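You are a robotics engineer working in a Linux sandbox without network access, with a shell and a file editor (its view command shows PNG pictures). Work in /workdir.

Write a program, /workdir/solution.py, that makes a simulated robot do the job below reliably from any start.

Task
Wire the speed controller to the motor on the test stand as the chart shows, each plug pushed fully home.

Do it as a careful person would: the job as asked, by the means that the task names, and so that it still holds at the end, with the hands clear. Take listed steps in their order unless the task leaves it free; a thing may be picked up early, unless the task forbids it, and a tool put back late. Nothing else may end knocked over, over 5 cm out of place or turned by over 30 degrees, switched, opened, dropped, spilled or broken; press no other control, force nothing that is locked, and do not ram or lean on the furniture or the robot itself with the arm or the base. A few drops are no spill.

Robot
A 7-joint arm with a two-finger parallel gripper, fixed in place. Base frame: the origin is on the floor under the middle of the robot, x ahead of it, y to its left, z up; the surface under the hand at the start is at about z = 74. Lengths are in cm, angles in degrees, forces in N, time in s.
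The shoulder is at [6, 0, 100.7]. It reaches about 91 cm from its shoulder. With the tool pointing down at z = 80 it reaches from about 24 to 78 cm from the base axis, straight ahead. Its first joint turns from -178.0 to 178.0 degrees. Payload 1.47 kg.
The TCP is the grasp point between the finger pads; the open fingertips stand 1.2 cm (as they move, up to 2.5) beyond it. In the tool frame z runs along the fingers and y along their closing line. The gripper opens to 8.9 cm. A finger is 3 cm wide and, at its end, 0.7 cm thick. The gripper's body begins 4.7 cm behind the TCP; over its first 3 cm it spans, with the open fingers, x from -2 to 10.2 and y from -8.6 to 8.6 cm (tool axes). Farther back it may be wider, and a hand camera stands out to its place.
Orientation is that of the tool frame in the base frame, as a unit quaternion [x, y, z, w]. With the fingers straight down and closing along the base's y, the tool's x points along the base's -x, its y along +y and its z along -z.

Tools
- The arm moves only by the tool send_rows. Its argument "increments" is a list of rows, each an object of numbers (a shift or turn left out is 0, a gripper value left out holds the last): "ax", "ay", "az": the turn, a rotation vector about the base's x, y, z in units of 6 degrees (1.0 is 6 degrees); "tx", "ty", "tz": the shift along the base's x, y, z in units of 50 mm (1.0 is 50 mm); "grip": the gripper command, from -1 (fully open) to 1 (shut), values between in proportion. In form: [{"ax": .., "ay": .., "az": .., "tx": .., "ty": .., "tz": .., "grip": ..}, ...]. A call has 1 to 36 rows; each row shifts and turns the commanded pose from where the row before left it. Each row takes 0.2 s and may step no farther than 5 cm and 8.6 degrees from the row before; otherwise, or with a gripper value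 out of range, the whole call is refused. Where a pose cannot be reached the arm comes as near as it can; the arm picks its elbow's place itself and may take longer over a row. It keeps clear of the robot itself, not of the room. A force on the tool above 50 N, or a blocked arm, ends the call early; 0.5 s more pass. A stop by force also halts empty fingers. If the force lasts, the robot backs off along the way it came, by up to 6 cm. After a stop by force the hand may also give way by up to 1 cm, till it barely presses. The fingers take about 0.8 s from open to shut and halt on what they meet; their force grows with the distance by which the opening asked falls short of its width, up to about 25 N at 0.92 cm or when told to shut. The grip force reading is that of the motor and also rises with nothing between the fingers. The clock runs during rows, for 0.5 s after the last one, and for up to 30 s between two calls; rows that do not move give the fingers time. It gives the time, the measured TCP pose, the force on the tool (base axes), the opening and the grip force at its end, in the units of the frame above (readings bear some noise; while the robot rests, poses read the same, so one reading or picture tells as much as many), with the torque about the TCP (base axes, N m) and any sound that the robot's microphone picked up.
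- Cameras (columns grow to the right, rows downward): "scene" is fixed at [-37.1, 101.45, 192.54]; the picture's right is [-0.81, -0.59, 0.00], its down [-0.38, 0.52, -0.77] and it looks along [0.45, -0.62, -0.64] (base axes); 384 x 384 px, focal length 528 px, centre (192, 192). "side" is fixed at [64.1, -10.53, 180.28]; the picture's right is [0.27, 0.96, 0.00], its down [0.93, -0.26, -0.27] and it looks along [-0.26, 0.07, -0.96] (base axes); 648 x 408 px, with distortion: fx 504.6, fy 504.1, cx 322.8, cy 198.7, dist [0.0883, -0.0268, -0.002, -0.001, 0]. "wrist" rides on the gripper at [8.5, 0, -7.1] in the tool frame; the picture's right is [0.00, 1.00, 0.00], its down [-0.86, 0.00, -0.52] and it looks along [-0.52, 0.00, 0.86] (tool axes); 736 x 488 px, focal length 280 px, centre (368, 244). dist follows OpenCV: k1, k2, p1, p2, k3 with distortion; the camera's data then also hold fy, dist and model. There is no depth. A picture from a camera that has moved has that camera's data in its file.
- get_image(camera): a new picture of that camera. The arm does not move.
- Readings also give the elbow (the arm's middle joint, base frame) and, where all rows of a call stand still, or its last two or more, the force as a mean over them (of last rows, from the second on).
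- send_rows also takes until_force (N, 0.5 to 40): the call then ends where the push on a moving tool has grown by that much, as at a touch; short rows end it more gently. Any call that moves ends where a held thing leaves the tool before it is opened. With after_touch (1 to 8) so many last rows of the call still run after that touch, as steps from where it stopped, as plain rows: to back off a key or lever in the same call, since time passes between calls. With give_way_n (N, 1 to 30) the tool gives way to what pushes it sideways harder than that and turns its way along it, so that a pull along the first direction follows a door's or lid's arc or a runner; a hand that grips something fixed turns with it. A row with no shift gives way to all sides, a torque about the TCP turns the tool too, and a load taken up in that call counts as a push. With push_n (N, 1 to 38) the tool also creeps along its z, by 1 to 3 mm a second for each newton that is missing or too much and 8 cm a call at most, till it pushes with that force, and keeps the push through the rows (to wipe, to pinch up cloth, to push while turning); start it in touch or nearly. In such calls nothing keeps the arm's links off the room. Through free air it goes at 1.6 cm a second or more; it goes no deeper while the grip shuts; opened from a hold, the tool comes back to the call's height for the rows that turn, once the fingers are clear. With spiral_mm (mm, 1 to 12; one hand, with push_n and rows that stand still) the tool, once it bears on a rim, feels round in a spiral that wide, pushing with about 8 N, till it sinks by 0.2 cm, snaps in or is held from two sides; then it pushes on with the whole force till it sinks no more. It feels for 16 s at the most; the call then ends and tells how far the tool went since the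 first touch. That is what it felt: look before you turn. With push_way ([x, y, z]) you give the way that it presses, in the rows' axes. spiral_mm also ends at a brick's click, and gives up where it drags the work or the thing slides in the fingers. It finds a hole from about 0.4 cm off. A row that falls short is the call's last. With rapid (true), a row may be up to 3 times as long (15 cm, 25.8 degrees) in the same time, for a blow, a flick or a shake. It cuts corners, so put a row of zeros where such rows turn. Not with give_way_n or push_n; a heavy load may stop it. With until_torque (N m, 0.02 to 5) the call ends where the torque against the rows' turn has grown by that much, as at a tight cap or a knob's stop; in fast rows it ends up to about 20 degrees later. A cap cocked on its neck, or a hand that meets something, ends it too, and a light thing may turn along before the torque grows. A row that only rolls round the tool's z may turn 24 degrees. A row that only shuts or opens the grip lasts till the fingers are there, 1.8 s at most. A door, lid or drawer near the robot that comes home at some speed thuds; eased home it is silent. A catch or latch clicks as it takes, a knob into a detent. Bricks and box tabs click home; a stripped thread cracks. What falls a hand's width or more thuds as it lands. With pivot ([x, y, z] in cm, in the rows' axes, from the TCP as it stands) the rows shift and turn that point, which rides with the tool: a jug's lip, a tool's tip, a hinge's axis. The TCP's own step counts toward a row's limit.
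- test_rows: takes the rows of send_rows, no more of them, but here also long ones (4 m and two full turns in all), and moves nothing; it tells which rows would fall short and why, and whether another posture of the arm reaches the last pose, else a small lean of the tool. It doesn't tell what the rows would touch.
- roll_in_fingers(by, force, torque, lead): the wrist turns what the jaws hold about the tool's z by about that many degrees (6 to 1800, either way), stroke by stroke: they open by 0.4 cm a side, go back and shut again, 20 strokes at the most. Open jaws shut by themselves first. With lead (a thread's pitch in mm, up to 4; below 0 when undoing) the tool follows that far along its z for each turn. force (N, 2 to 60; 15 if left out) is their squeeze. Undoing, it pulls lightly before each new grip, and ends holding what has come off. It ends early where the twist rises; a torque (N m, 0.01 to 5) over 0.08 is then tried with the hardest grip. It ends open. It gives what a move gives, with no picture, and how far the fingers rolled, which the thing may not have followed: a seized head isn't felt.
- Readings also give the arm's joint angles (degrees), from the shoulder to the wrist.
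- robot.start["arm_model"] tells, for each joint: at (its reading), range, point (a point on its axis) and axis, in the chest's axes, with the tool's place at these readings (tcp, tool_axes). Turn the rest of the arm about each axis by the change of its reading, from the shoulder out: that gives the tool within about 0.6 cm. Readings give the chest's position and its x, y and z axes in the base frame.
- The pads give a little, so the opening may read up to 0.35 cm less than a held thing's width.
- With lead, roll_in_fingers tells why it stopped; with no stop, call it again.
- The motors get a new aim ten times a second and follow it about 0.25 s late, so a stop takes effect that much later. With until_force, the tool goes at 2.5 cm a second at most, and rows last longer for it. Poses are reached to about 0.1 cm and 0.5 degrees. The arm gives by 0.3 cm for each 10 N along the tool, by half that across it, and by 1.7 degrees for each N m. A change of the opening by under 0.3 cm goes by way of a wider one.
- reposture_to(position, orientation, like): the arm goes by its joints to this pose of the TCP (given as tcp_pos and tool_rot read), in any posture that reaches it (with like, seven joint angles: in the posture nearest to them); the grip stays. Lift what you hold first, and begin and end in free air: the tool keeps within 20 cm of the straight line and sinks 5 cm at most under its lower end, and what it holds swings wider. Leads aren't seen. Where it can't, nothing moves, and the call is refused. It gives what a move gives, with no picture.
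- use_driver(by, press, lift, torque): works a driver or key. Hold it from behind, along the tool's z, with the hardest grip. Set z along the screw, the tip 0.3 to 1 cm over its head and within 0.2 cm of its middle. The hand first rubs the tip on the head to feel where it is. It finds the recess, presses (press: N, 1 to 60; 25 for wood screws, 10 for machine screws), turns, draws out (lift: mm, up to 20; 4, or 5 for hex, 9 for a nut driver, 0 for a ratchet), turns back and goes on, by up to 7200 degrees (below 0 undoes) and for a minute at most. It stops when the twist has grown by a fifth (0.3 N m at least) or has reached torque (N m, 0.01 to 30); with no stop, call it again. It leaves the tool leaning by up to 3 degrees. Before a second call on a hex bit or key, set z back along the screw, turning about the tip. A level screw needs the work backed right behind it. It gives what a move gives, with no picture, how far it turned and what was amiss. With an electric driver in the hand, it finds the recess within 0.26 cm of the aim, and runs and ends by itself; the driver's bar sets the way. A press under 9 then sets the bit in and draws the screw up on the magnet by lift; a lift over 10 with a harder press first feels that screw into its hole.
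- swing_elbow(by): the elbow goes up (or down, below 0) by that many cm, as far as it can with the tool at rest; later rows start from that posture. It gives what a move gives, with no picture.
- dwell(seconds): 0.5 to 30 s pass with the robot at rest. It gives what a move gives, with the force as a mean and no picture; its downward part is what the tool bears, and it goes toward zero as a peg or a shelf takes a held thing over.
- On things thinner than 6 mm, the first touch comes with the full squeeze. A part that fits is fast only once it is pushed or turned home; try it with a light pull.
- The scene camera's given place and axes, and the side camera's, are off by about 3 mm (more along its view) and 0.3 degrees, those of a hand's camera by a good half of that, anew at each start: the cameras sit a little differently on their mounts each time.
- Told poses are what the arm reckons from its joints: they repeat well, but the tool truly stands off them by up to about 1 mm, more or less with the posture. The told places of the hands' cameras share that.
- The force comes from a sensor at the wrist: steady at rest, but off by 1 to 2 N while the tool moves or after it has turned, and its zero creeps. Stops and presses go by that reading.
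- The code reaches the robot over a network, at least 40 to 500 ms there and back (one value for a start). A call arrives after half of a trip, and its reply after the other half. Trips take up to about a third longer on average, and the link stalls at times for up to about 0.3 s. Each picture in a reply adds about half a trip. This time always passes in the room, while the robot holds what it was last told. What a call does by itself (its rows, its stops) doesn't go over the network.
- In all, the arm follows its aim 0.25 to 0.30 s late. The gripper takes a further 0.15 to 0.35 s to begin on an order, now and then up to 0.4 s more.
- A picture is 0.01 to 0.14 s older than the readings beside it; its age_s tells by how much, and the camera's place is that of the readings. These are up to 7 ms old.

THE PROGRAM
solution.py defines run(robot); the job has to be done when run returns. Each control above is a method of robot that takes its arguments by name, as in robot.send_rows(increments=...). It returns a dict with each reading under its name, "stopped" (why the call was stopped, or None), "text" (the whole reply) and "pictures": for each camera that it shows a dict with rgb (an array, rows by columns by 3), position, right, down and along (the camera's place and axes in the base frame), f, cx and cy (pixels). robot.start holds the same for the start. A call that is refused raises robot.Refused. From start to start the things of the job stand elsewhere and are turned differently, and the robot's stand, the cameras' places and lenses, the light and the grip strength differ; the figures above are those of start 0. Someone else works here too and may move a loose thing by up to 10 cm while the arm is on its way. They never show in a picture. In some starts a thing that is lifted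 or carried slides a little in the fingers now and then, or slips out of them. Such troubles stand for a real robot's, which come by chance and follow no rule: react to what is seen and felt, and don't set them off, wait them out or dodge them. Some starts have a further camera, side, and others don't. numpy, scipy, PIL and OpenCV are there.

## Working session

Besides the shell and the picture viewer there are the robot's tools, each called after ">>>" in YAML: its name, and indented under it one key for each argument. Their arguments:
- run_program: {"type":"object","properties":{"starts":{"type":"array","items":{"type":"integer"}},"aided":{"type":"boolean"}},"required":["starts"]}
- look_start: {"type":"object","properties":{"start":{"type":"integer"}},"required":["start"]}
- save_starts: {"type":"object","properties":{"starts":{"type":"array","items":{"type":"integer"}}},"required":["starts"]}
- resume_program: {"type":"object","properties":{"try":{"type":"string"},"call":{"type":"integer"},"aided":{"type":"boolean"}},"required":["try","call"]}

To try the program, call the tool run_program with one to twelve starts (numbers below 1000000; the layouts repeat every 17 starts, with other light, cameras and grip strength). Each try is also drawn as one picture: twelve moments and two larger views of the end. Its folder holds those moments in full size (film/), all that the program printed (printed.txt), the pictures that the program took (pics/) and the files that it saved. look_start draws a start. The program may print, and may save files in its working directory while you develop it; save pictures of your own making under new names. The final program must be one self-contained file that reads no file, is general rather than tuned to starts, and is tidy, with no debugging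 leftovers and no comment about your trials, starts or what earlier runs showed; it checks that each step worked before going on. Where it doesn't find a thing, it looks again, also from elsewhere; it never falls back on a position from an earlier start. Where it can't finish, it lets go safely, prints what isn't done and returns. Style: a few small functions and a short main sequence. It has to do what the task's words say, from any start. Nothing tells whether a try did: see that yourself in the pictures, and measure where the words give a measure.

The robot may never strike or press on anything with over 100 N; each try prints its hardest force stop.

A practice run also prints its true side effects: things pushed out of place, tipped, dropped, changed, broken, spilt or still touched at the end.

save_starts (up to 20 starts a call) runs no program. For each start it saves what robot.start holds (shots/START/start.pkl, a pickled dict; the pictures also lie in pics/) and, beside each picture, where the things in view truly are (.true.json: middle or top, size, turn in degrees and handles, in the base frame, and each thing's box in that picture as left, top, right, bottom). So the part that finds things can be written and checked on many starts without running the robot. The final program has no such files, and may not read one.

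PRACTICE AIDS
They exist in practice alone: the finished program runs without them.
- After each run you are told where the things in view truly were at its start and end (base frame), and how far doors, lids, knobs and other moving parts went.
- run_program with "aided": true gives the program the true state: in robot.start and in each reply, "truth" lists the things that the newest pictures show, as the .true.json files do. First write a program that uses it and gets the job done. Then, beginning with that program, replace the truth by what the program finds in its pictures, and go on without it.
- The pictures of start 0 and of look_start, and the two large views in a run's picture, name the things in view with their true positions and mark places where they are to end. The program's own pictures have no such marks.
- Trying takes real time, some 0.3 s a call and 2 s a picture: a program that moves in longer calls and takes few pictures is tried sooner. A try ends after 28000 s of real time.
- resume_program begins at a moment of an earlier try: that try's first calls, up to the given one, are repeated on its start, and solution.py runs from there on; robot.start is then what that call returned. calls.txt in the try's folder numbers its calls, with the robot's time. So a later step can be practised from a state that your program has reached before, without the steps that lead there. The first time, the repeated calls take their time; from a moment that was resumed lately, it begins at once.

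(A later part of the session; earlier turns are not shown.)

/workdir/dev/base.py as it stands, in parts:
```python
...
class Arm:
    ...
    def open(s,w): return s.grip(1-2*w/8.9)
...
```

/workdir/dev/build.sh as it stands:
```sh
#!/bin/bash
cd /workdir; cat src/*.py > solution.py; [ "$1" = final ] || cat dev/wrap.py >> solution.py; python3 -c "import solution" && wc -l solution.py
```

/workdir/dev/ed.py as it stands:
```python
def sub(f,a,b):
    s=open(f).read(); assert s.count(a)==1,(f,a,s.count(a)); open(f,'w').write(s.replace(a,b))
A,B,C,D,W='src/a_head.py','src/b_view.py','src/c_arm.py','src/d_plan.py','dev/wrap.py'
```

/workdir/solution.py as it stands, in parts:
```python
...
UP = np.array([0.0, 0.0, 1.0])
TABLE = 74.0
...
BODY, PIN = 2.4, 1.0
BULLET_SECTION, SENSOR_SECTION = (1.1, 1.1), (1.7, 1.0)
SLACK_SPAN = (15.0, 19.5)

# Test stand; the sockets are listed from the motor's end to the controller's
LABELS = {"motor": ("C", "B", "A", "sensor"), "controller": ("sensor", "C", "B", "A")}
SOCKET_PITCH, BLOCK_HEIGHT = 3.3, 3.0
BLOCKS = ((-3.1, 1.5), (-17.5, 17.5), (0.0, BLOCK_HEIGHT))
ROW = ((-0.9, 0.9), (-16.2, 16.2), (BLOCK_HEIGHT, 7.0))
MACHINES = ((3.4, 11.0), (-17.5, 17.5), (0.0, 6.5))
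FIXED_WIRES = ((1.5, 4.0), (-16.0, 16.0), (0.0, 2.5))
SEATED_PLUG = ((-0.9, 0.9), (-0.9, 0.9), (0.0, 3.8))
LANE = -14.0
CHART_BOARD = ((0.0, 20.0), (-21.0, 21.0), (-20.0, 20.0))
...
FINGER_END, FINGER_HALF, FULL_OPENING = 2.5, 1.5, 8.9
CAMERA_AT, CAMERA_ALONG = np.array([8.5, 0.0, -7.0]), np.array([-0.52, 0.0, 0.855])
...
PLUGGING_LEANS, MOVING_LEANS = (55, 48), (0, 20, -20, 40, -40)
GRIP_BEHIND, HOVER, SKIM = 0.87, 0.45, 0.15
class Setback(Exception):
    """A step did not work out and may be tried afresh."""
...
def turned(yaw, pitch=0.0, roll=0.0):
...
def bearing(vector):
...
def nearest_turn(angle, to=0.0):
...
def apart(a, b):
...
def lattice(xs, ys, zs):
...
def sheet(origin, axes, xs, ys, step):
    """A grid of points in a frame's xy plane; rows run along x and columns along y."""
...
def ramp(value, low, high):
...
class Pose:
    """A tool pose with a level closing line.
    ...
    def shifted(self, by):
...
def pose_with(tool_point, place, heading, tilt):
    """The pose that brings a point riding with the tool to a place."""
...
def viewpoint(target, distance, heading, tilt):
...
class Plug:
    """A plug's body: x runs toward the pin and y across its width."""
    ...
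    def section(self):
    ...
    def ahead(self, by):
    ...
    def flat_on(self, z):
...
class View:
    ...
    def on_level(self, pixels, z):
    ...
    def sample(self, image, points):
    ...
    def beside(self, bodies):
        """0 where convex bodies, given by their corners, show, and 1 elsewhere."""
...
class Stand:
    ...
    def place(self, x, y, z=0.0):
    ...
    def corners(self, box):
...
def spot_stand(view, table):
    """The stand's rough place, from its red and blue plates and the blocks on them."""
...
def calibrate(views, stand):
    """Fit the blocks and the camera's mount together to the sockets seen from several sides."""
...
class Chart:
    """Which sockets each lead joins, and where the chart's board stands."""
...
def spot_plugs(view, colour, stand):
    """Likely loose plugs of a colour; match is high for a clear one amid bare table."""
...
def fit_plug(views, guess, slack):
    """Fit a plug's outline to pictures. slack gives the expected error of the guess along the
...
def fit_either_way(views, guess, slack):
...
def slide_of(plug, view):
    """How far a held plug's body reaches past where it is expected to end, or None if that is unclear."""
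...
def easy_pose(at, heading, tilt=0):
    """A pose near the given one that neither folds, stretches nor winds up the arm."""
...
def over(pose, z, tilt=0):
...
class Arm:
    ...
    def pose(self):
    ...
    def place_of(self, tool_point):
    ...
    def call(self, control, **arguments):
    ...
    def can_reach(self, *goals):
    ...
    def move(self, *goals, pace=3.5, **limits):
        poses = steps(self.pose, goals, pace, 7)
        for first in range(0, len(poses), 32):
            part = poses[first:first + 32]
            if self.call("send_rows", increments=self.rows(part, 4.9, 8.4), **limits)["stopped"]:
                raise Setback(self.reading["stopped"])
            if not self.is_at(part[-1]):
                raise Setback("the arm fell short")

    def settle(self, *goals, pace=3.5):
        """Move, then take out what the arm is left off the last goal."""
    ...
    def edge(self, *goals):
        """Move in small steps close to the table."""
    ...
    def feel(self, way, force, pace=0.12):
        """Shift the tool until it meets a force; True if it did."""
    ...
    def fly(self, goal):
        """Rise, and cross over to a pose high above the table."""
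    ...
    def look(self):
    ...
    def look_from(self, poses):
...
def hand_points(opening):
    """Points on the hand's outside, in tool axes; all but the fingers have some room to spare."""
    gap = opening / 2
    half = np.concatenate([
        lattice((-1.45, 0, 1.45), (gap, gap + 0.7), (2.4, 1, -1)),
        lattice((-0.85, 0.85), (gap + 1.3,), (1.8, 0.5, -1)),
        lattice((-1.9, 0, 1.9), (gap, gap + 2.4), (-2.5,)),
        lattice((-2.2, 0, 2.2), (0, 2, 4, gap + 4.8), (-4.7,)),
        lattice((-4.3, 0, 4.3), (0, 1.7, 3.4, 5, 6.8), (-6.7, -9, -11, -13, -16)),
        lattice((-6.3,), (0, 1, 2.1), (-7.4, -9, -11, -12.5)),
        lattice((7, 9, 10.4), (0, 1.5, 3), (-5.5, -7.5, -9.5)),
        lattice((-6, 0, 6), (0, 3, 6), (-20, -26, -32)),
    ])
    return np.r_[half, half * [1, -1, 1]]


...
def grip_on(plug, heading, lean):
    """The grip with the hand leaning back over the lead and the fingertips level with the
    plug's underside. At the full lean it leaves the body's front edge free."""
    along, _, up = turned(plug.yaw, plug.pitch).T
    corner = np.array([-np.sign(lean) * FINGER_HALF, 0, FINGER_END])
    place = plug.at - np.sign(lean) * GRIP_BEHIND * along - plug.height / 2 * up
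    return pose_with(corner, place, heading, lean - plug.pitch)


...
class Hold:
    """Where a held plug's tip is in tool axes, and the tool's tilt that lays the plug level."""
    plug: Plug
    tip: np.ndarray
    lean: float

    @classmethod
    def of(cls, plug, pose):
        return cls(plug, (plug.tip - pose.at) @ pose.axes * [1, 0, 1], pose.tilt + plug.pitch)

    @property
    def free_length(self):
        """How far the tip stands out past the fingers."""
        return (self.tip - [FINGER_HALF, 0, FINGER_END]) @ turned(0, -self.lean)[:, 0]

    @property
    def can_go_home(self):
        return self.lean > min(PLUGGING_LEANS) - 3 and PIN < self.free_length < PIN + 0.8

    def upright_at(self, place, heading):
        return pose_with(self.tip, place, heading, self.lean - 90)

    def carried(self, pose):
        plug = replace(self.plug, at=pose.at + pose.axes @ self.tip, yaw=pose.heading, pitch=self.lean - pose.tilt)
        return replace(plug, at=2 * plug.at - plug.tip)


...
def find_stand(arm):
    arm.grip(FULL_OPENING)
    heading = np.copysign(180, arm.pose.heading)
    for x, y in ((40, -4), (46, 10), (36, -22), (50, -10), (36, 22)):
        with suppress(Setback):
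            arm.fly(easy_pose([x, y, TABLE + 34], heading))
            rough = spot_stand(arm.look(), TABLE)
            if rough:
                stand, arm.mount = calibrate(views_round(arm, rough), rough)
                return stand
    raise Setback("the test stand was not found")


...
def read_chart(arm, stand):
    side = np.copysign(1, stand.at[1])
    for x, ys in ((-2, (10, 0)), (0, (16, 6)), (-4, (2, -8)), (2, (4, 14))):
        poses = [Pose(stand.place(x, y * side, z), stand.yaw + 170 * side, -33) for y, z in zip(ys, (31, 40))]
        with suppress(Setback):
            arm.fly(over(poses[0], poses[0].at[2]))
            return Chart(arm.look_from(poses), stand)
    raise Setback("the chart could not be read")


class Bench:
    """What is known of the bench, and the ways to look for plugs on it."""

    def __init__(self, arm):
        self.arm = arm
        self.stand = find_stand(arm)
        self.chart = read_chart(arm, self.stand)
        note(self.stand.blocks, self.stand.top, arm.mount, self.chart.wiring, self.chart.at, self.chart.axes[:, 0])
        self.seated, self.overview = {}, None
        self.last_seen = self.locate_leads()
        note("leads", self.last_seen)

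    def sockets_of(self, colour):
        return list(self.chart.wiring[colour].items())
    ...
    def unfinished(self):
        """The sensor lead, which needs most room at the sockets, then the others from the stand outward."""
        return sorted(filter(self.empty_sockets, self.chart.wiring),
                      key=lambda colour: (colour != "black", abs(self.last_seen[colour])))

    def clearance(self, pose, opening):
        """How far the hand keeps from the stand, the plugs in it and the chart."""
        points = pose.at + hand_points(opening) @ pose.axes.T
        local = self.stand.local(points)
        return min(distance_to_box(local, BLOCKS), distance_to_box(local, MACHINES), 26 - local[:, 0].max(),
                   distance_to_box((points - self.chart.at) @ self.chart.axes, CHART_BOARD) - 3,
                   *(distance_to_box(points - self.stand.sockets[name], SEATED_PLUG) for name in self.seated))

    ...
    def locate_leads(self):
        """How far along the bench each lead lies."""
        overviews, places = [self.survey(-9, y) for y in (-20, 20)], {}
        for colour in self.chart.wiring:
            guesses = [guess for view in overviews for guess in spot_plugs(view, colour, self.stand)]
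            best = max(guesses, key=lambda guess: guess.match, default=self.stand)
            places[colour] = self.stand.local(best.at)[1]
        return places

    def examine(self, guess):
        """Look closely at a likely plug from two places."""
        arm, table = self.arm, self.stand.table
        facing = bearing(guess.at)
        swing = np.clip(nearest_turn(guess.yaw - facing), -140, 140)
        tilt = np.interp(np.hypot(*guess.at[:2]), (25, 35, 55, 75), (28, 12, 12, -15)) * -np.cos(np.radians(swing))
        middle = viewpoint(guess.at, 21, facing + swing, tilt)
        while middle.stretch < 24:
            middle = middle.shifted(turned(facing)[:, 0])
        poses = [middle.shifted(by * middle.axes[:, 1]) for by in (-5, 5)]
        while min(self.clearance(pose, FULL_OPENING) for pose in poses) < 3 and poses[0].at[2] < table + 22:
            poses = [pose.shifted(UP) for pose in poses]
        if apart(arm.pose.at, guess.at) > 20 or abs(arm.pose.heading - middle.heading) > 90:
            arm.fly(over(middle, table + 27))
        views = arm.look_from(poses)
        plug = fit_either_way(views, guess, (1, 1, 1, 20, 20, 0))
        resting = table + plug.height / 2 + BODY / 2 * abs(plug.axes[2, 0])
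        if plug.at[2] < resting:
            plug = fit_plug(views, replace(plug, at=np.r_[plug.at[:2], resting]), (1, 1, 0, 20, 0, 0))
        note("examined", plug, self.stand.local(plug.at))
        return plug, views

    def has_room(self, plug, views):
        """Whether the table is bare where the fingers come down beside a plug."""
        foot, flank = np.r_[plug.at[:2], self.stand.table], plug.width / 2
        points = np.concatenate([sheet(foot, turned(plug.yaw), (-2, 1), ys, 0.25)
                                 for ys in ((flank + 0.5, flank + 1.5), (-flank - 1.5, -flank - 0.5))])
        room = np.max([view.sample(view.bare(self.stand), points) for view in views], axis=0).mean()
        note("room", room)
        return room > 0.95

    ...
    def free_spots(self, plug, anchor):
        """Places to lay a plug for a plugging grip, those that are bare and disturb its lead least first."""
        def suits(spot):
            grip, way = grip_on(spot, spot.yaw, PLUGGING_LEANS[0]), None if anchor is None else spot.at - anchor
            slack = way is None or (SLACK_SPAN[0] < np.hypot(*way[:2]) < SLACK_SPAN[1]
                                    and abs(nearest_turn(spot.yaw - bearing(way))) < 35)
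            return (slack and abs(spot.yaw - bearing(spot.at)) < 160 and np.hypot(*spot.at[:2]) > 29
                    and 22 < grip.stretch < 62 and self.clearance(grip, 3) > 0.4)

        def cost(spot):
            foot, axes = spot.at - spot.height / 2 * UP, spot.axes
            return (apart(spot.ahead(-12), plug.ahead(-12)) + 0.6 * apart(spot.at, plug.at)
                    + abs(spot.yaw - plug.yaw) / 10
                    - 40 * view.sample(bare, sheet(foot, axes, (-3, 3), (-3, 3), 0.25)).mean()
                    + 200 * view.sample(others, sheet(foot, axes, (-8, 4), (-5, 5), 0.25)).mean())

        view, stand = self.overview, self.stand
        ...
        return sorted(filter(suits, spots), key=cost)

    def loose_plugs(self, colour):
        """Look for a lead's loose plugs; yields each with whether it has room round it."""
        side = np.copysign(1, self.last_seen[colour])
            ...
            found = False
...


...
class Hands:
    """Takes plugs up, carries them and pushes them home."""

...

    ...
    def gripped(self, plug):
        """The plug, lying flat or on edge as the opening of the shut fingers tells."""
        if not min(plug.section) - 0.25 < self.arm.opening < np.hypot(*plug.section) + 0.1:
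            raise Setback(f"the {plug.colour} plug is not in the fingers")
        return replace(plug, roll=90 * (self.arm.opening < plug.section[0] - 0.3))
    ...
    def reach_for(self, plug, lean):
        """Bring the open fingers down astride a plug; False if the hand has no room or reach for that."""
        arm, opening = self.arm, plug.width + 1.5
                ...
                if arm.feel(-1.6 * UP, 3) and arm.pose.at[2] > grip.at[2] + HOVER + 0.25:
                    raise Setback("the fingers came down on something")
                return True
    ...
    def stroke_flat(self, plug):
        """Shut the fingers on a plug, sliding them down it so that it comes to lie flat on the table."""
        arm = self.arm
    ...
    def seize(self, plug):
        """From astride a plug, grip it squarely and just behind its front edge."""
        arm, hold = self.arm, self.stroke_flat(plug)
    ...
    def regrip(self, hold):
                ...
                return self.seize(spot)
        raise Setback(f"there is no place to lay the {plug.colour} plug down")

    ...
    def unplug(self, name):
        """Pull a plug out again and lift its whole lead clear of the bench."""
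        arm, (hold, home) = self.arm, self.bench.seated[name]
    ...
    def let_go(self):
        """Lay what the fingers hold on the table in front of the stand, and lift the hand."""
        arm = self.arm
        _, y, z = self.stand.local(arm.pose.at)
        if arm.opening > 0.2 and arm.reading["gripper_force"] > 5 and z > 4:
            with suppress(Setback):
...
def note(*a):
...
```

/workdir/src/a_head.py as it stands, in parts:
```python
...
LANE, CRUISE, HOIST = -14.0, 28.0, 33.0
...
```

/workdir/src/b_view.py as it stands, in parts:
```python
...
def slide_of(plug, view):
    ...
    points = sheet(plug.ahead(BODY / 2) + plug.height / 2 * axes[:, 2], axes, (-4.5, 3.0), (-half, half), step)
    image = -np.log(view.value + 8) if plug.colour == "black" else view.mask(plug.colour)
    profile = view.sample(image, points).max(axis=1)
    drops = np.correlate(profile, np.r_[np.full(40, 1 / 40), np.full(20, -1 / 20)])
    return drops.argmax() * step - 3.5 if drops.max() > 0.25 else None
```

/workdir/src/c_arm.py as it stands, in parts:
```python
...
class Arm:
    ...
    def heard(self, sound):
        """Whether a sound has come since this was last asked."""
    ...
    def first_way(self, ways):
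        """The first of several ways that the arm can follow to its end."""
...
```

```bash
cd /workdir && python3 dev/inhand.py 008 | python3 -c "
import sys,collections
for l in sys.stdin:
    w=l.split(); v=[x for x in w[1:]]; print(w[0],len(v),'odd:',[x for x in v if x=='None' or abs(int(x)-50)>20])"
cat > src/d_plan.py <<'E'
# ---------------------------------------------------------------- grips

def hand_points(opening):
    """Points on the hand's outside, in tool axes; all but the fingers have some room to spare."""
    gap = opening / 2
    half = np.concatenate([
        lattice((-1.45, 0, 1.45), (gap, gap + 0.7), (2.4, 1, -1)),
        lattice((-0.85, 0.85), (gap + 1.3,), (1.8, 0.5, -1)),
        lattice((-1.9, 0, 1.9), (gap, gap + 2.4), (-2.5,)),
        lattice((-2.2, 0, 2.2), (0, 2, 4, gap + 4.8), (-4.7,)),
        lattice((-4.3, 0, 4.3), (0, 1.7, 3.4, 5, 6.8), (-6.7, -9, -11, -13, -16)),
        lattice((-6.3,), (0, 1, 2.1), (-7.4, -9, -11, -12.5)),
        lattice((7, 9, 10.4), (0, 1.5, 3), (-5.5, -7.5, -9.5)),
        lattice((-6, 0, 6), (0, 3, 6), (-20, -26, -32)),
    ])
    return np.r_[half, half * [1, -1, 1]]


def distance_to_box(points, box):
    low, high = np.transpose(box)
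    return np.maximum(low - points, points - high).max(axis=1).min()


def grip_on(plug, heading, lean):
    """The grip with the hand leaning back over the lead and the fingertips level with the
    plug's underside. At a plugging lean it leaves the body's front edge free."""
    along, _, up = turned(plug.yaw, plug.pitch).T
    corner = np.array([-np.sign(lean) * FINGER_HALF, 0, FINGER_END])
    behind = np.sign(lean) * np.interp(lean, PLUGGING_LEANS[::-1], (1.02, 0.87))
    return pose_with(corner, plug.at - behind * along - plug.height / 2 * up, heading, lean - plug.pitch)


def headings_along(plug, side=0):
    """Headings that about face along a plug, the easier ones first.
    With a side, only those to which the wrist winds that way, if it can."""
    facing = bearing(plug.at)
    swing = nearest_turn(plug.yaw - facing, 10 * side)
    swings = [swing - np.sign(swing) * less for less in (0, 8, -8, 360, 352)]
    return [facing + each for each in swings[:3 if (facing + swing) * side > 0 else 5] if abs(each) < 200]


@dataclass
class Hold:
    """Where a held plug's tip is in tool axes, and the tool's tilt that lays the plug level."""
    plug: Plug
    tip: np.ndarray
    lean: float

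    @classmethod
    def of(cls, plug, pose):
        return cls(plug, (plug.tip - pose.at) @ pose.axes * [1, 0, 1], pose.tilt + plug.pitch)

    @property
    def free_length(self):
        """How far the tip stands out past the fingers."""
        return (self.tip - [FINGER_HALF, 0, FINGER_END]) @ turned(0, -self.lean)[:, 0]

    @property
    def can_go_home(self):
        return self.lean > min(PLUGGING_LEANS) - 3 and PIN < self.free_length < PIN + 0.8

    def upright_at(self, place, heading):
        return pose_with(self.tip, place, heading, self.lean - 90)

    def carried(self, pose):
        plug = replace(self.plug, at=pose.at + pose.axes @ self.tip, yaw=pose.heading, pitch=self.lean - pose.tilt)
        return replace(plug, at=2 * plug.at - plug.tip)


# ---------------------------------------------------------------- getting to know the bench

def find_stand(arm):
    arm.grip(FULL_OPENING)
    heading = np.copysign(180, arm.pose.heading)
    for x, y in ((40, -4), (46, 10), (36, -22), (50, -10), (36, 22)):
        with suppress(Setback):
            arm.fly(easy_pose([x, y, TABLE + 34], heading))
            rough = spot_stand(arm.look(), TABLE)
            if rough:
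                stand, arm.mount = calibrate(views_round(arm, rough), rough)
                return stand
    raise Setback("the test stand was not found")


def views_round(arm, stand):
    side = np.copysign(1, stand.at[1])
    arm.fly(Pose(stand.place(-6, 0, 32), 0, 10))
    return arm.look_from(viewpoint(stand.place(0, y * side, BLOCK_HEIGHT), 25, stand.yaw + heading * side, tilt)
                         for y, heading, tilt in ((0, 0, 18), (8, 90, 0), (2, 155, 10), (6, 165, -20)))


def read_chart(arm, stand):
    side = np.copysign(1, stand.at[1])
    for x, ys in ((-2, (10, 0)), (0, (16, 6)), (-4, (2, -8)), (2, (4, 14))):
        poses = [Pose(stand.place(x, y * side, z), stand.yaw + 170 * side, -33) for y, z in zip(ys, (31, 40))]
        with suppress(Setback):
            arm.fly(over(poses[0], poses[0].at[2]))
            return Chart(arm.look_from(poses), stand)
    raise Setback("the chart could not be read")


class Bench:
    """What is known of the bench, and the ways to look for plugs on it.

    seated gives the hold and the pose with which each socket's plug went home, and tried
    lists the places where the plug now in work has been taken up or laid down.
    """

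    def __init__(self, arm):
        self.arm = arm
        self.stand = find_stand(arm)
        self.chart = read_chart(arm, self.stand)
        note(self.stand.blocks, self.stand.top, arm.mount, self.chart.wiring, self.chart.at, self.chart.axes[:, 0])
        self.seated, self.tried = {}, []
        self.overview = self.partner_side = None
        self.last_seen = self.locate_leads()
        note("leads", self.last_seen)

    def sockets_of(self, colour, seated):
        return [name for name in self.chart.wiring[colour].items() if (name in self.seated) == seated]

    def unfinished(self):
        """The sensor lead, which needs most room at the sockets, then the others from the stand outward."""
        return sorted((colour for colour in self.chart.wiring if self.sockets_of(colour, seated=False)),
                      key=lambda colour: (colour != "black", abs(self.last_seen[colour])))

    def tries_near(self, place, radius):
        return sum(apart(place, tried) < radius for tried in self.tried)

    def clearance(self, pose, opening, skip=None):
        """How far the hand keeps from the stand, the plugs in it and the chart."""
        points = pose.at + hand_points(opening) @ pose.axes.T
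        local = self.stand.local(points)
        return min(distance_to_box(local, BLOCKS), distance_to_box(local, MACHINES), 26 - local[:, 0].max(),
                   distance_to_box((points - self.chart.at) @ self.chart.axes, CHART_BOARD) - 3,
                   *(distance_to_box(points - self.stand.sockets[name], SEATED_PLUG) for name in self.seated))

    def survey(self, x, y):
        self.arm.fly(pose_with(CAMERA_AT, self.stand.place(x, y, 38), self.stand.yaw, 24))
        self.arm.grip(FULL_OPENING)
        self.overview = self.arm.look()
        return self.overview

    def locate_leads(self):
        """How far along the bench each lead lies."""
        overviews, places = [self.survey(-9, y) for y in (-20, 20)], {}
        for colour in self.chart.wiring:
            guesses = [guess for view in overviews for guess in spot_plugs(view, colour, self.stand)]
            best = max(guesses, key=lambda guess: guess.match, default=self.stand)
            places[colour] = self.stand.local(best.at)[1]
        return places

    def unseen_plugs(self):
        """The sockets whose plugs went home but are not seen standing in them."""
        unseen = {name: hold.plug.colour for name, (hold, _) in self.seated.items()}
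        for x, y in ((-17, -8), (-17, 8), (-10, 22), (-10, -22)):
            view = self.survey(x, y) if unseen else None
            for name, colour in list(unseen.items()):
                body = sheet(self.stand.sockets[name], turned(self.stand.yaw, -90), (0.2, 2.0), (-0.4, 0.4), 0.1)
                note("standing", name, view.sample(view.mask(colour), body).mean())
                if view.sample(view.mask(colour), body).mean() > 0.75:
                    del unseen[name]
        return list(unseen)

    def examine(self, guess):
        """Look closely at a likely plug from two places."""
        arm, table = self.arm, self.stand.table
        facing = bearing(guess.at)
        swing = np.clip(nearest_turn(guess.yaw - facing), -140, 140)
        tilt = np.interp(np.hypot(*guess.at[:2]), (25, 35, 55, 75), (28, 12, 12, -15)) * -np.cos(np.radians(swing))
        middle = viewpoint(guess.at, 21, facing + swing, tilt)
        while middle.stretch < 24:
            middle = middle.shifted(turned(facing)[:, 0])
        poses = [middle.shifted(by * middle.axes[:, 1]) for by in (-5, 5)]
        while min(self.clearance(pose, FULL_OPENING) for pose in poses) < 3 and poses[0].at[2] < table + 22:
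            poses = [pose.shifted(UP) for pose in poses]
        if apart(arm.pose.at, guess.at) > 20 or abs(arm.pose.heading - middle.heading) > 90:
            arm.fly(over(middle, table + CRUISE))
        views = arm.look_from(poses)
        plug = fit_either_way(views, guess, (1, 1, 1, 20, 20, 0))
        resting = table + plug.height / 2 + BODY / 2 * abs(plug.axes[2, 0])
        if plug.at[2] < resting:
            plug = fit_plug(views, replace(plug, at=np.r_[plug.at[:2], resting]), (1, 1, 0, 20, 0, 0))
        note("examined", plug, self.stand.local(plug.at))
        return plug, views

    def has_room(self, plug, views):
        """Whether the table is bare where the fingers come down beside a plug."""
        foot, flank = np.r_[plug.at[:2], self.stand.table], plug.width / 2
        points = np.concatenate([sheet(foot, turned(plug.yaw), (-2, 1), ys, 0.25)
                                 for ys in ((flank + 0.5, flank + 1.5), (-flank - 1.5, -flank - 0.5))])
        room = np.max([view.sample(view.bare(self.stand), points) for view in views], axis=0).mean()
        note("room", room)
        return room > 0.95

    def likely_plugs(self, colour, x, y):
        """What looks like a lead's loose plugs from one place. The plug that twists its lead less
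        by going first leads: the inner one, or the outer one of the sensor plugs, which make a quarter turn."""
        guesses = [guess for guess in spot_plugs(self.survey(x, y), colour, self.stand) if guess.match > 0.45]
        note("guesses", [(self.stand.local(g.at)[:2], round(g.yaw), g.match) for g in guesses])
        return sorted(guesses[:3], key=lambda guess: (
            guess.match < guesses[0].match - 0.2, self.tries_near(guess.at, 1.5),
            abs(self.stand.local(guess.at)[1]) * (-1 if colour == "black" else 1)))

    def loose_plugs(self, colour):
        """Look for a lead's loose plugs; yields each with whether it has room round it."""
        side = np.copysign(1, self.last_seen[colour])
        for x, y in ((-9, np.clip(self.last_seen[colour], -22, 22)), (-2, 30 * side), (-14, 0), (-9, -22 * side)):
            guesses, found = self.likely_plugs(colour, x, y), False
            for guess in guesses:
                plug, views = self.examine(guess)
                if plug.match > 0.6:
                    found, self.last_seen[colour] = True, self.stand.local(plug.at)[1]
                    partner = next((other for other in guesses if other is not guess and other.match > 0.7), None)
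                    self.partner_side = partner and (partner, np.sign((plug.at - partner.at) @ partner.axes[:, 1]))
                    if self.tries_near(plug.at, 1) < 2:
                        yield plug, self.has_room(plug, views)
            if found:
                return

    def crosses_another(self, colour):
        """Whether a lead touches another loose one on the table."""
        view, points = self.overview, sheet(self.stand.at, self.stand.axes, (-22, 16), (-58, 58), 0.15)
        table = view.beside(self.stand.corners(box) for box in (ROW, FIXED_WIRES, MACHINES))
        near = {each: ndimage.binary_dilation(view.sample(view.mask(each) * table, points) > 0.7, iterations=2)
                for each in self.unfinished()}
        return any((near[colour] & near[other]).sum() > 30 for other in near if other != colour)

    def free_stretch(self, colour):
        """A stretch of a lead near its plugs that can be gripped, with the table barest to its left."""
        def merit(wire):
            def share(image, ys):
                return view.sample(image, sheet(wire.at, wire.axes, (-1.6, 1.6), ys, 0.2)).mean()

            return (min(share(mask, (0, 0)), share(bare, (0.6, 1.6)), share(bare, (-1.6, -0.6)), 0.9)
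                    + share(bare, (2, 6)) / 5 - apart(wire.at, plugs[0].at) / 100)

        plugs = self.likely_plugs(colour, -9, np.clip(self.last_seen[colour], -22, 22))
        view = self.overview
        mask, bare = view.mask(colour), view.bare(self.stand)
        places = view.on_level(np.argwhere(mask > 0.7)[::4, ::-1], self.stand.table + 0.25)
        wires = [Plug(colour, place, yaw) for place in places for yaw in range(0, 360, 15)
                 if plugs and 3 < apart(place, plugs[0].at) < 13]
        wire = max(wires, key=merit, default=None)
        if wire is None or merit(wire) < 0.7:
            raise Setback(f"the {colour} lead was not found lying where it can be taken")
        return wire

    def free_spots(self, plug):
        """Places to lay a plug for a plugging grip, those that are bare and disturb its lead least first."""
        def suits(spot):
            grip = grip_on(spot, spot.yaw, PLUGGING_LEANS[0])
            slack = all(SLACK_SPAN[0] < np.hypot(*way[:2]) < SLACK_SPAN[1]
                        and abs(nearest_turn(spot.yaw - bearing(way))) < 35
                        for way in (spot.at - stand.sockets[name] for name in anchors))
            return (slack and abs(spot.yaw - bearing(spot.at)) < 160 and np.hypot(*spot.at[:2]) > 29
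                    and 22 < grip.stretch < 62 and self.clearance(grip, 3) > 0.4)

        def crowding(spot):
            partner, side = self.partner_side
            return ramp(side * (spot.at - partner.at) @ partner.axes[:, 1], 4, 1)

        def cost(spot):
            foot, axes = spot.at - spot.height / 2 * UP, spot.axes
            return (apart(spot.ahead(-12), plug.ahead(-12)) + 0.6 * apart(spot.at, plug.at)
                    + abs(spot.yaw - plug.yaw) / 10 + 30 * self.tries_near(spot.at, 4)
                    + (20 * crowding(spot) if self.partner_side else 0)
                    - 40 * view.sample(bare, sheet(foot, axes, (-3, 3), (-3, 3), 0.25)).mean()
                    + 200 * view.sample(others, sheet(foot, axes, (-8, 4), (-5, 5), 0.25)).mean())

        view, stand, anchors = self.overview, self.stand, self.sockets_of(plug.colour, seated=True)
        bare, others = view.bare(stand), sum(view.mask(other) for other in self.chart.wiring if other != plug.colour)
        spots = [replace(plug, at=stand.place(x, y), yaw=stand.yaw + yaw * side).flat_on(stand.table)
                 for x, y, yaw, side in product(range(-16, -3), range(-44, 45, 2), range(90, 211, 15), (-1, 1))]
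        return sorted(filter(suits, spots), key=cost)


# ---------------------------------------------------------------- handling plugs

class Hands:
    """Takes plugs up, carries them and pushes them home."""

    def __init__(self, bench):
        self.bench, self.arm, self.stand = bench, bench.arm, bench.stand
        self.hold = None

    def can_follow(self, poses, opening, spare_turn=5):
        last = poses[-1]
        beyond = replace(last, heading=last.heading + np.copysign(spare_turn, last.heading))
        return (self.bench.clearance(last, opening) > 0 and 13.6 < last.stretch < 64
                and self.arm.can_reach(*poses, beyond))

    def in_lane(self, y, z, heading):
        return easy_pose(self.stand.place(LANE, y, z), heading, 20)

    def carry(self, *poses):
        self.arm.move(*poses, until_force=8)

    def gripped(self, plug):
        """The plug, lying flat or on edge as the opening of the shut fingers tells."""
        if not min(plug.section) - 0.25 < self.arm.opening < np.hypot(*plug.section) + 0.1:
            raise Setback(f"the {plug.colour} plug is not in the fingers")
        return replace(plug, roll=90 * (self.arm.opening < plug.section[0] - 0.3))

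    def measured(self):
        """The hold, by how far the plug is seen to stand out of the fingers."""
        plug = self.gripped(self.hold.carried(self.arm.pose))
        slide = slide_of(plug, self.arm.look())
        note("in hand", self.hold.free_length, slide, self.arm.opening)
        return Hold.of(replace(plug, at=plug.ahead(slide or 0)), self.arm.pose)

    def reach_for(self, plug, headings, lean, opening):
        """Bring the open fingers down astride a plug; False if the hand has no room or reach for that."""
        arm = self.arm
        for heading in headings:
            grip = grip_on(plug, heading, lean)
            above = replace(grip, tilt=min(grip.tilt, 35)).shifted(8 * UP)
            if self.bench.clearance(grip, opening) < 0.1 or grip.stretch > 64:
                continue
            if abs(heading - arm.pose.heading) > 120 or apart(arm.pose.at[:2], grip.at[:2]) > 20:
                arm.fly(over(grip, self.stand.table + CRUISE))
            if self.can_follow([above, grip.shifted(4 * UP), grip], opening):
                note("reach", heading, lean)
                self.bench.tried.append(plug.at)
                arm.move(above)
                arm.grip(opening)
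                arm.settle(grip.shifted(4.5 * UP), grip.shifted((HOVER + 1.6) * UP), pace=2)
                if arm.feel(-1.6 * UP, 3) and arm.pose.at[2] > grip.at[2] + HOVER + 0.25:
                    raise Setback("the fingers came down on something")
                return True
        return False

    def stroke_flat(self, plug):
        """Shut the fingers on a plug, sliding them down it so that it comes to lie flat on the table."""
        arm = self.arm
        arm.grip(0)
        plug = self.gripped(plug).flat_on(self.stand.table)
        height = arm.pose.at[2] - grip_on(plug, plug.yaw, arm.pose.tilt).at[2]
        note("shut", arm.opening, height)
        if height > 2 * SKIM:
            arm.grip(plug.width - 0.2)
            arm.feel(-(height + 0.05) * UP, 10, 0.07)
            arm.grip(0)
        self.hold = Hold.of(plug, arm.pose)
        self.hold = self.measured()

    def seize(self, plug, lies_flat=True):
        """From astride a plug, grip it squarely and just behind its front edge."""
        arm = self.arm
        self.stroke_flat(plug)
        for repeat in range(3):
            square = (lies_flat or repeat) and arm.opening < self.hold.plug.width + 0.15
            if square and PIN + 0.1 < self.hold.free_length < PIN + 0.55:
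                break
            plug = self.hold.carried(arm.pose).flat_on(self.stand.table)
            arm.grip(arm.opening + 0.4)
            arm.edge(grip_on(plug, plug.yaw, arm.pose.tilt).shifted((SKIM if square else plug.height - 0.45) * UP))
            self.stroke_flat(plug)

    def pick_up(self, colour):
        """Take a loose plug of a lead, with a plugging grip if there is room; False if none can be taken."""
        for plug, has_room in self.bench.loose_plugs(colour):
            flat = plug.flat_on(self.stand.table)
            headings = headings_along(plug, np.sign(self.stand.local(plug.at)[1]) * (colour == "black"))
            lies_well = has_room and abs(plug.pitch) < 25 and apart(plug.at, flat.at) < 0.7
            if lies_well and any(self.reach_for(flat, headings, lean, plug.width + 1.5) for lean in PLUGGING_LEANS):
                self.seize(flat)
                return True
            if any(self.reach_for(plug, headings, lean, plug.width + spare)
                   for spare, lean in product((1.5, 0.7) if has_room else (0.9, 0.6), MOVING_LEANS)):
                if has_room:
                    self.arm.feel((SKIM - HOVER) * UP, 3)
                self.arm.grip(0)
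                self.hold = Hold.of(self.gripped(plug), self.arm.pose)
                return True
        return False

    def tease(self, colour):
        """Pull a stretch of a lead aside, to part plugs that lie too close to be told apart or gripped."""
        arm, wire = self.arm, self.bench.free_stretch(colour).flat_on(self.stand.table)
        note("tease", self.stand.local(wire.at), wire.yaw)
        heading = nearest_turn(2 * wire.yaw, 2 * bearing(wire.at)) / 2
        if any(self.reach_for(replace(wire, yaw=heading), [heading], lean, 1.4) for lean in MOVING_LEANS):
            arm.feel(-HOVER * UP, 3)
            arm.grip(0)
            self.carry(*(arm.pose.shifted(wire.axes @ [0, y, z]) for y, z in ((0, 2), (4.5, 2), (4.5, 0.7))))
            self.let_go()

    def lay_down(self):
        """Set the held plug down on a free spot, with the fingers staying so close round it that its lead
        cannot swing it. Gives the spot and the poses that lean the hand back to a plugging grip."""
        arm, hold = self.arm, self.hold
        plug = self.gripped(hold.carried(arm.pose)).flat_on(self.stand.table)
        x, y, _ = self.stand.local(plug.ahead(-14))
        lift, taken = 15 if x > -3 and abs(y) < 19 else 7, []
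        for spot in self.bench.free_spots(plug)[:60]:
            down = pose_with(hold.tip, spot.tip, spot.yaw, hold.lean)
            way = [arm.pose.shifted(max(down.at[2] + lift - arm.pose.at[2], 0) * UP),
                   replace(down, tilt=min(down.tilt, 35)).shifted(lift * UP), down.shifted(4 * UP),
                   down.shifted(1.6 * UP)]
            leaning = [grip_on(spot, spot.yaw, lean).shifted(SKIM * UP)
                       for lean in np.linspace(hold.lean, PLUGGING_LEANS[0], 9)[1:]]
            if all(apart(spot.at, place) > 4 for place in taken) and self.can_follow(way + leaning, plug.width + 1):
                note("regrip", self.stand.local(spot.at), spot.yaw, lift)
                self.carry(*way)
                arm.feel(-2.4 * UP, 3)
                if arm.pose.at[2] < down.at[2] + 0.4:
                    self.hold = None
                    self.bench.tried.append(spot.at)
                    arm.grip(arm.opening + 0.35)
                    return spot, [arm.pose.shifted(SKIM * UP), *leaning]
                taken.append(spot.at)
        raise Setback(f"there is no place to lay the {plug.colour} plug down")

    def regrip(self):
        """Lay the held plug down and take it anew with a plugging grip, following it if its lead shifts it."""
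        arm, lay_flat = self.arm, abs(self.hold.plug.pitch) < 10
        spot, leaning = self.lay_down()
        arm.edge(*leaning)
        slide = slide_of(spot, arm.look())
        note("caged", slide)
        spot = replace(spot, at=spot.ahead(slide or 0))
        grip = grip_on(spot, spot.yaw, arm.pose.tilt).shifted(SKIM * UP)
        if slide is None or self.bench.clearance(grip, spot.width + 1) < 0:
            raise Setback(f"the {spot.colour} plug did not stay where it was laid")
        if abs(slide) > 0.2:
            arm.grip(spot.width + (1.2 if slide < -1.5 else 0.4))
            arm.edge(grip)
        self.seize(spot, lay_flat)

    def ferry(self, name, height):
        """Lift the held plug, take it along the lane toward a socket, and see how it sits in the fingers.
        Of two looks the shorter plug counts, since its partner may show just behind it in one."""
        arm, y_to = self.arm, self.stand.local(self.stand.sockets[name])[1]
        heading = self.stand.yaw + np.copysign(100 if "sensor" in name else 165, arm.pose.heading)
        lifted = over(replace(arm.pose, heading=heading), self.stand.table + height, 20)
        ys = np.linspace(self.stand.local(lifted.at)[1], y_to, 5)[1:-1]
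        self.carry(arm.pose.shifted(3 * UP), lifted,
                   *(self.in_lane(y, z, heading) for y, z in zip(ys, np.linspace(height, 12, 3))))
        first_look = self.measured()
        if first_look.free_length > self.hold.free_length + 0.2:
            self.carry(arm.pose.shifted(3 * self.stand.axes[:, 1] * np.sign(y_to - ys[0])))
            first_look = min(first_look, self.measured(), key=lambda hold: hold.free_length)
        self.hold = first_look

    def way_to(self, name):
        """The poses that stand the held plug over a socket."""
        hold, here, socket = self.hold, self.arm.pose, self.stand.sockets[name]
        turns = (180, 165, 150, 195, 135, 120, 105)
        if hold.plug.colour == "black":
            turns = (180, 175) if hold.plug.on_edge else (90,)
        for unwind in (1, -1):
            headings = [self.stand.yaw + np.copysign(turn, unwind * here.heading) for turn in turns]
            for heading in sorted(headings, key=lambda heading: max(abs(heading - bearing(socket)), 176)):
                above, home = (hold.upright_at(socket + z * UP, heading) for z in (1.2, -PIN))
                way = [self.in_lane(self.stand.local(here.at)[1], 13, heading),
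                       replace(above, tilt=-20).shifted(3 * UP - 3 * self.stand.axes[:, 0]), above]
                if unwind < 0:
                    way[:1] = [over(pose, self.stand.table + 22) for pose in (here, way[1])]
                if self.can_follow(way + [home], hold.plug.width + 0.5, spare_turn=2):
                    note("heading", heading, home.stretch)
                    return way
        raise Setback(f"the arm has no way to {' '.join(name)}")

    def push_home(self, name):
        """From over a socket, push the plug in till it snaps; if it stands on the rim, feel for the hole first."""
        arm, above = self.arm, self.arm.pose
        arm.heard("snap")
        arm.feel(-2.4 * UP, 3, 0.1)
        touch = arm.pose.at[2]
        note("rim", arm.place_of(self.hold.tip) - self.stand.sockets[name])
        self.gripped(self.hold.plug)
        arm.feel(-1.5 * UP, 9, 0.1)
        note("sank", touch - arm.pose.at[2])
        if arm.pose.at[2] > touch - 0.1:
            arm.call("send_rows", increments=[{}] * 10, push_n=9, spiral_mm=5, push_way=[0, 0, -1])
        arm.feel(-2.4 * UP, SEATING_FORCE, 0.1)
        note("pushed", name, arm.place_of(self.hold.tip) - self.stand.sockets[name], "snap" in arm.sounds)
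        if not arm.heard("snap"):
            arm.move(above, pace=0.5)
            self.carry(*arm.first_way(self.ways_off(above))[:2])
            raise Setback(f"the {self.hold.plug.colour} plug did not snap in")
        self.leave(name)

    def ways_off(self, home):
        """Ways back from a seated plug and up to where the hand is clear of all leads."""
        free = replace(home, tilt=home.tilt + 10).shifted(-4 * home.axes[:, 2])
        for back, tilt in product((6, 2), (5, -25, -10)):
            clear = replace(free, tilt=tilt).shifted(6 * UP - back * self.stand.axes[:, 0])
            yield [free, clear, clear.shifted((self.stand.table + CRUISE - clear.at[2]) * UP)]

    def leave(self, name):
        """Let go of a plug that is home."""
        arm = self.arm
        self.bench.seated[name], self.bench.tried, self.hold = (self.hold, arm.pose), [], None
        arm.grip(arm.opening + 0.7)
        arm.move(*arm.first_way(self.ways_off(arm.pose)), pace=1.5)

    def grip_seated(self, name):
        """Grip a seated plug as it was held when it went home; it counts as seated no more."""
        arm, (hold, home) = self.arm, self.bench.seated[name]
        ways = [way[::-1] + [home.shifted(0.1 * UP)] for way in self.ways_off(home)]
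        arm.fly(over(ways[0][0], self.stand.table + CRUISE))
        arm.grip(hold.plug.width + 1.2)
        arm.settle(*arm.first_way(ways), pace=1.5)
        arm.grip(0)
        del self.bench.seated[name]
        self.hold = replace(hold, plug=self.gripped(hold.plug))

    def press_again(self, name):
        """Make sure by touch that a plug is home: pushed on, it must end as deep as it did before."""
        arm, (_, home) = self.arm, self.bench.seated[name]
        self.grip_seated(name)
        arm.feel(-2 * UP, SEATING_FORCE, 0.1)
        note("pressed again", name, arm.pose.at - home.at, arm.sounds)
        self.leave(name)

    def unplug(self, name):
        """Pull a plug out again and lift its whole lead clear of the bench."""
        arm = self.arm
        self.grip_seated(name)
        arm.move(arm.pose.shifted(2.5 * UP), pace=0.2)
        arm.heard("pop")
        y = self.stand.local(arm.pose.at)[1] + np.copysign(18, self.bench.last_seen[self.hold.plug.colour])
        self.carry(*arm.first_way(self.ways_off(arm.pose)))
        self.carry(over(arm.pose, self.stand.table + HOIST), self.in_lane(y, HOIST, arm.pose.heading))

    def plug_in(self, name, lift):
        for _ in range(2):
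            if not self.hold.can_go_home:
                self.regrip()
            self.ferry(name, lift)
            if self.hold.can_go_home:
                self.arm.settle(*self.way_to(name), pace=1.5)
                return self.push_home(name)
        raise Setback(f"the {self.hold.plug.colour} plug keeps shifting in the fingers")

    def let_go(self):
        """Lay what the fingers hold on the table in front of the stand, and lift the hand."""
        arm = self.arm
        if self.hold and arm.reading["gripper_force"] > 5 and self.stand.local(arm.pose.at)[2] > 4:
            with suppress(Setback):
                self.lay_down()
        _, y, z = self.stand.local(arm.pose.at)
        if self.hold and arm.opening > 0.2 and z > 4:
            with suppress(Setback):
                self.carry(*(self.in_lane(y, height, arm.pose.heading) for height in (max(z, 10), 6)))
                arm.feel(-3.5 * UP, 2)
        self.hold = None
        with suppress(Setback):
            arm.grip(min(arm.opening + 1, FULL_OPENING))
            arm.move(arm.pose.shifted(6 * UP), pace=2)

    def connect(self, colour):
        """Plug in one more end of a lead, or else make its plugs easier to take.

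        A motor lead starts at the near unit, which leaves its other plug lying free beside the
        stand. The sensor lead starts at the far one, as the hand leans over the near one's socket.
        """
        empty, taken = (self.bench.sockets_of(colour, seated) for seated in (False, True))
        note("=====", colour, len(empty))
        if self.pick_up(colour):
            empty.sort(key=lambda name: apart(self.stand.sockets[name], self.arm.pose.at), reverse=colour == "black")
            note("crosses", not taken and self.bench.crosses_another(colour))
            self.plug_in(empty[0], lift=12 if taken else HOIST if self.bench.crosses_another(colour) else 17)
        elif taken:
            self.unplug(taken[0])
            self.plug_in(taken[0], lift=26)
        else:
            self.tease(colour)


# ---------------------------------------------------------------- the job

def attempt(hands, step, subject):
    try:
        step(subject)
    except Setback as setback:
        note("SETBACK", setback)
        hands.let_go()


def wire_up(bench, hands):
    for colour in bench.unfinished():
        for _ in range(7):
            if colour in bench.unfinished():
                attempt(hands, hands.connect, colour)


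def check_plugs(bench, hands):
    """Feel for each plug that is not seen in its socket, and for all if one was heard to come out."""
    popped = bench.arm.heard("pop")
    for name in bench.unseen_plugs() or list(bench.seated) * popped:
        attempt(hands, hands.press_again, name)


def run(robot):
    bench = Bench(Arm(robot))
    hands = Hands(bench)
    for _ in range(1):
        wire_up(bench, hands)
        check_plugs(bench, hands)
        if not bench.unfinished():
            break
    bench.survey(-4, 0)
    print(len(bench.seated), "seated")
E
python3 - <<'E'
exec(open('dev/ed.py').read())
sub(A,'''SLACK_SPAN = (15.0, 19.5)
''','''SLACK_SPAN = (15.0, 19.5)
SEATING_FORCE = 21
''')
sub(D,"def clearance(self, pose, opening, skip=None)","def clearance(self, pose, opening)")
E
dev/build.sh; python3 -m pyflakes solution.py 2>&1 | head
```

```text
bla 83 odd: ['5', '-2', '12', '-7', '-7', '0', '0', '0', '18', '-5', '0', '-2', '10', '5', '10', '15', '3', '8', '8', '-220', '8', '12', '8', '-7', '3', '10', '-7', '10', '0', '-2', '5', '-15', '-7', '0', '10', '-5', '3', '8', '8', '10', '0', '3', '3', '-2', '3', '3', '15', '0', '-5', '5', '8', '5', '5', '-2', '5', '0', '3', '3', '3', '5', '-7', '10', '25', '12', '23', '15', '12', '20', '-148', '12', '-200', '15', '15', '18', '25', '10', '-5', '3', '5', '10', '-2', '5', '8']
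blu 80 odd: ['-5', '0', '-10', '0', '-5', '0', '-12', '0', '-10', '-2', '0', '3', '0', '3', '-5', '-10', '-12', '-10', '-5', '-330', '0', '-7', '-285', '-7', '-7', '-12', '-7', '-2', '-2', '-5', '-7', '-10', '-5', '-5', '8', '-2', '5', '3', '-5', '3', '-30', '-115', '-12', '0', '-17', '-10', '-15', '-17', '-10', '-17', '5', '0', '5', '5', '-2', '0', '3', '5', '3', '3', 'None', '83', '-10', '-15', '-10', '0', '10', '0', '-10', '-2', '-10', '3', '-345', '3', '-7', '-7', '5']
yel 54 odd: ['-7', '-2', '-10', '-5', '-7', '-7', '-7', '-7', '-7', '-2', '-5', '-7', '3', '10', '5', '3', '0', '-320', '-308', '-325', '-5', '-10', '-10', '-12', '-2', '-17', '0', '5', '0', '3', '3', '3', '-2', '3', '-7', '3', '-7', '0', '-5', '5', '-5', '0', '3', '0', '0', '0', '-10', '-5', '-12', '-2', '3', '0', '-5', '3']
ora 94 odd: ['-12', '-5', '-295', '-7', '-7', '-7', '0', '-5', '-10', '-10', '-7', '-5', '3', '-5', '0', '3', '-2', '-10', '-7', '0', '-2', '-5', '-5', '0', '-5', '-318', '3', '-308', '3', '8', '5', '-300', '-315', '3', '-328', '-10', '-298', '-12', '0', '12', '-300', '-300', '5', '-5', '3', '-2', '5', '-7', '-10', '3', '-2', '5', '-2', '-5', '-5', '-7', '-2', '-300', '-7', '10', '10', '3', '3', '5', '0', '-5', '5', '5', '3', '8', '0', '8', '0', '0', '10', '3', '-2', '8', '0', '8', '8', '3', '-2', '5', '10', '0', '-10', '-5', '-12', '-2', '-7', '-2', '0', '-2']
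1309 solution.py
python3.13: No module named pyflakes
```

```bash
cd /workdir && python3 - <<'E'
exec(open('dev/ed.py').read())
sub(B,'''    return drops.argmax() * step - 3.5 if drops.max() > 0.25 else None''','''    slides = np.arange(len(drops)) * step - 3.5
    best = np.argmax(drops * (1 - abs(slides) / 7))
    return slides[best] if drops[best] > 0.25 else None''')
E
python3 dev/inhand.py 008 | python3 -c "
import sys,collections
for l in sys.stdin:
    w=l.split(); v=[x for x in w[1:]]; print(w[0],len(v),'odd:',[x for x in v if x=='None' or abs(int(x))>22])"
```

```text
bla 83 odd: ['-220', '25', '23', '25', '23']
blu 80 odd: ['-30', '-115', '45', '62', '65', 'None', '80']
yel 54 odd: []
ora 94 odd: []
```

View /workdir/v/m.png

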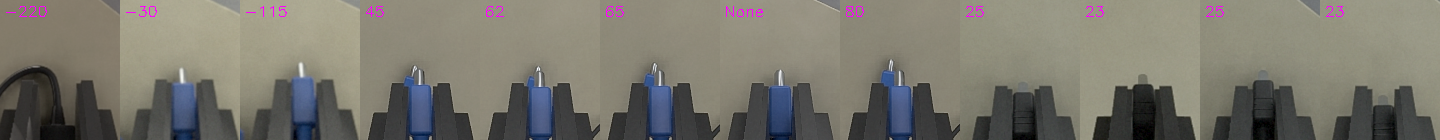

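```bash
cd /workdir && python3 - <<'E'
exec(open('dev/ed.py').read())
sub(B,'''    image = -np.log(view.value + 8) if plug.colour == "black" else view.mask(plug.colour)
''','''    red, green, blue = np.log(view.rgb + 8).transpose(2, 0, 1)
    image = {"black": -green, "blue": blue - red}.get(plug.colour, red - blue)
''')
E
for r in 008 007; do python3 dev/inhand.py $r | python3 -c "
import sys,numpy as np
for l in sys.stdin:
    w=l.split(); v=[x for x in w[1:]]; g=[int(x) for x in v if x!='None' and abs(int(x))<=22]; print(w[0],len(v),np.mean(g).round(1),np.std(g).round(1),'odd:',[x for x in v if x=='None' or abs(int(x))>22])"; done
```

```text
bla 83 3.6 6.4 odd: ['-220', '25', '23', '25', '23']
blu 80 -2.8 5.4 odd: ['45', '62', '65', '228', '80']
yel 54 -1.1 4.0 odd: ['50']
ora 94 0.4 4.8 odd: []
bla 9 0.0 7.1 odd: []
blu 16 -5.6 4.7 odd: ['None', '190']
yel 22 -7.4 4.1 odd: ['198']
ora 40 -3.9 4.0 odd: ['None', '-27', '-25', '-30', '-25', '-47', '188']
```

```bash
cd /workdir && python3 - <<'E'
exec(open('dev/ed.py').read())
sub(B,'''    best = np.argmax(drops * (1 - abs(slides) / 7))''','''    best = np.argmax(drops * np.interp(slides, (-3.5, 0, 2.5), (0.5, 1, 0.2)))''')
E
cat > /tmp/ih.sh <<'E'
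for r in $*; do python3 dev/inhand.py $r | python3 -c "
import sys,numpy as np
for l in sys.stdin:
    w=l.split(); v=[x for x in w[1:]]; g=[int(x) for x in v if x!='None' and abs(int(x))<=22]; print(w[0],len(v),np.mean(g).round(1),np.std(g).round(1),'odd:',[x for x in v if x=='None' or abs(int(x))>22])"; cp v/m.png v/m$r.png; done
E
bash /tmp/ih.sh 008 007; python3 dev/mont.py 1 1 v/m008.png v/m007.png
```

```text
bla 83 3.2 6.3 odd: ['-220', '25', '25']
blu 80 -3.0 5.1 odd: ['45', '60', '62', 'None', '78']
yel 54 -1.4 3.7 odd: ['48']
ora 94 -0.2 4.2 odd: []
bla 9 -3.2 3.8 odd: []
blu 16 -5.8 4.4 odd: ['None', '188']
yel 22 -7.0 4.5 odd: []
ora 40 -4.5 4.9 odd: ['None', '-27', '-25', '-30', '-25', '-47']
```

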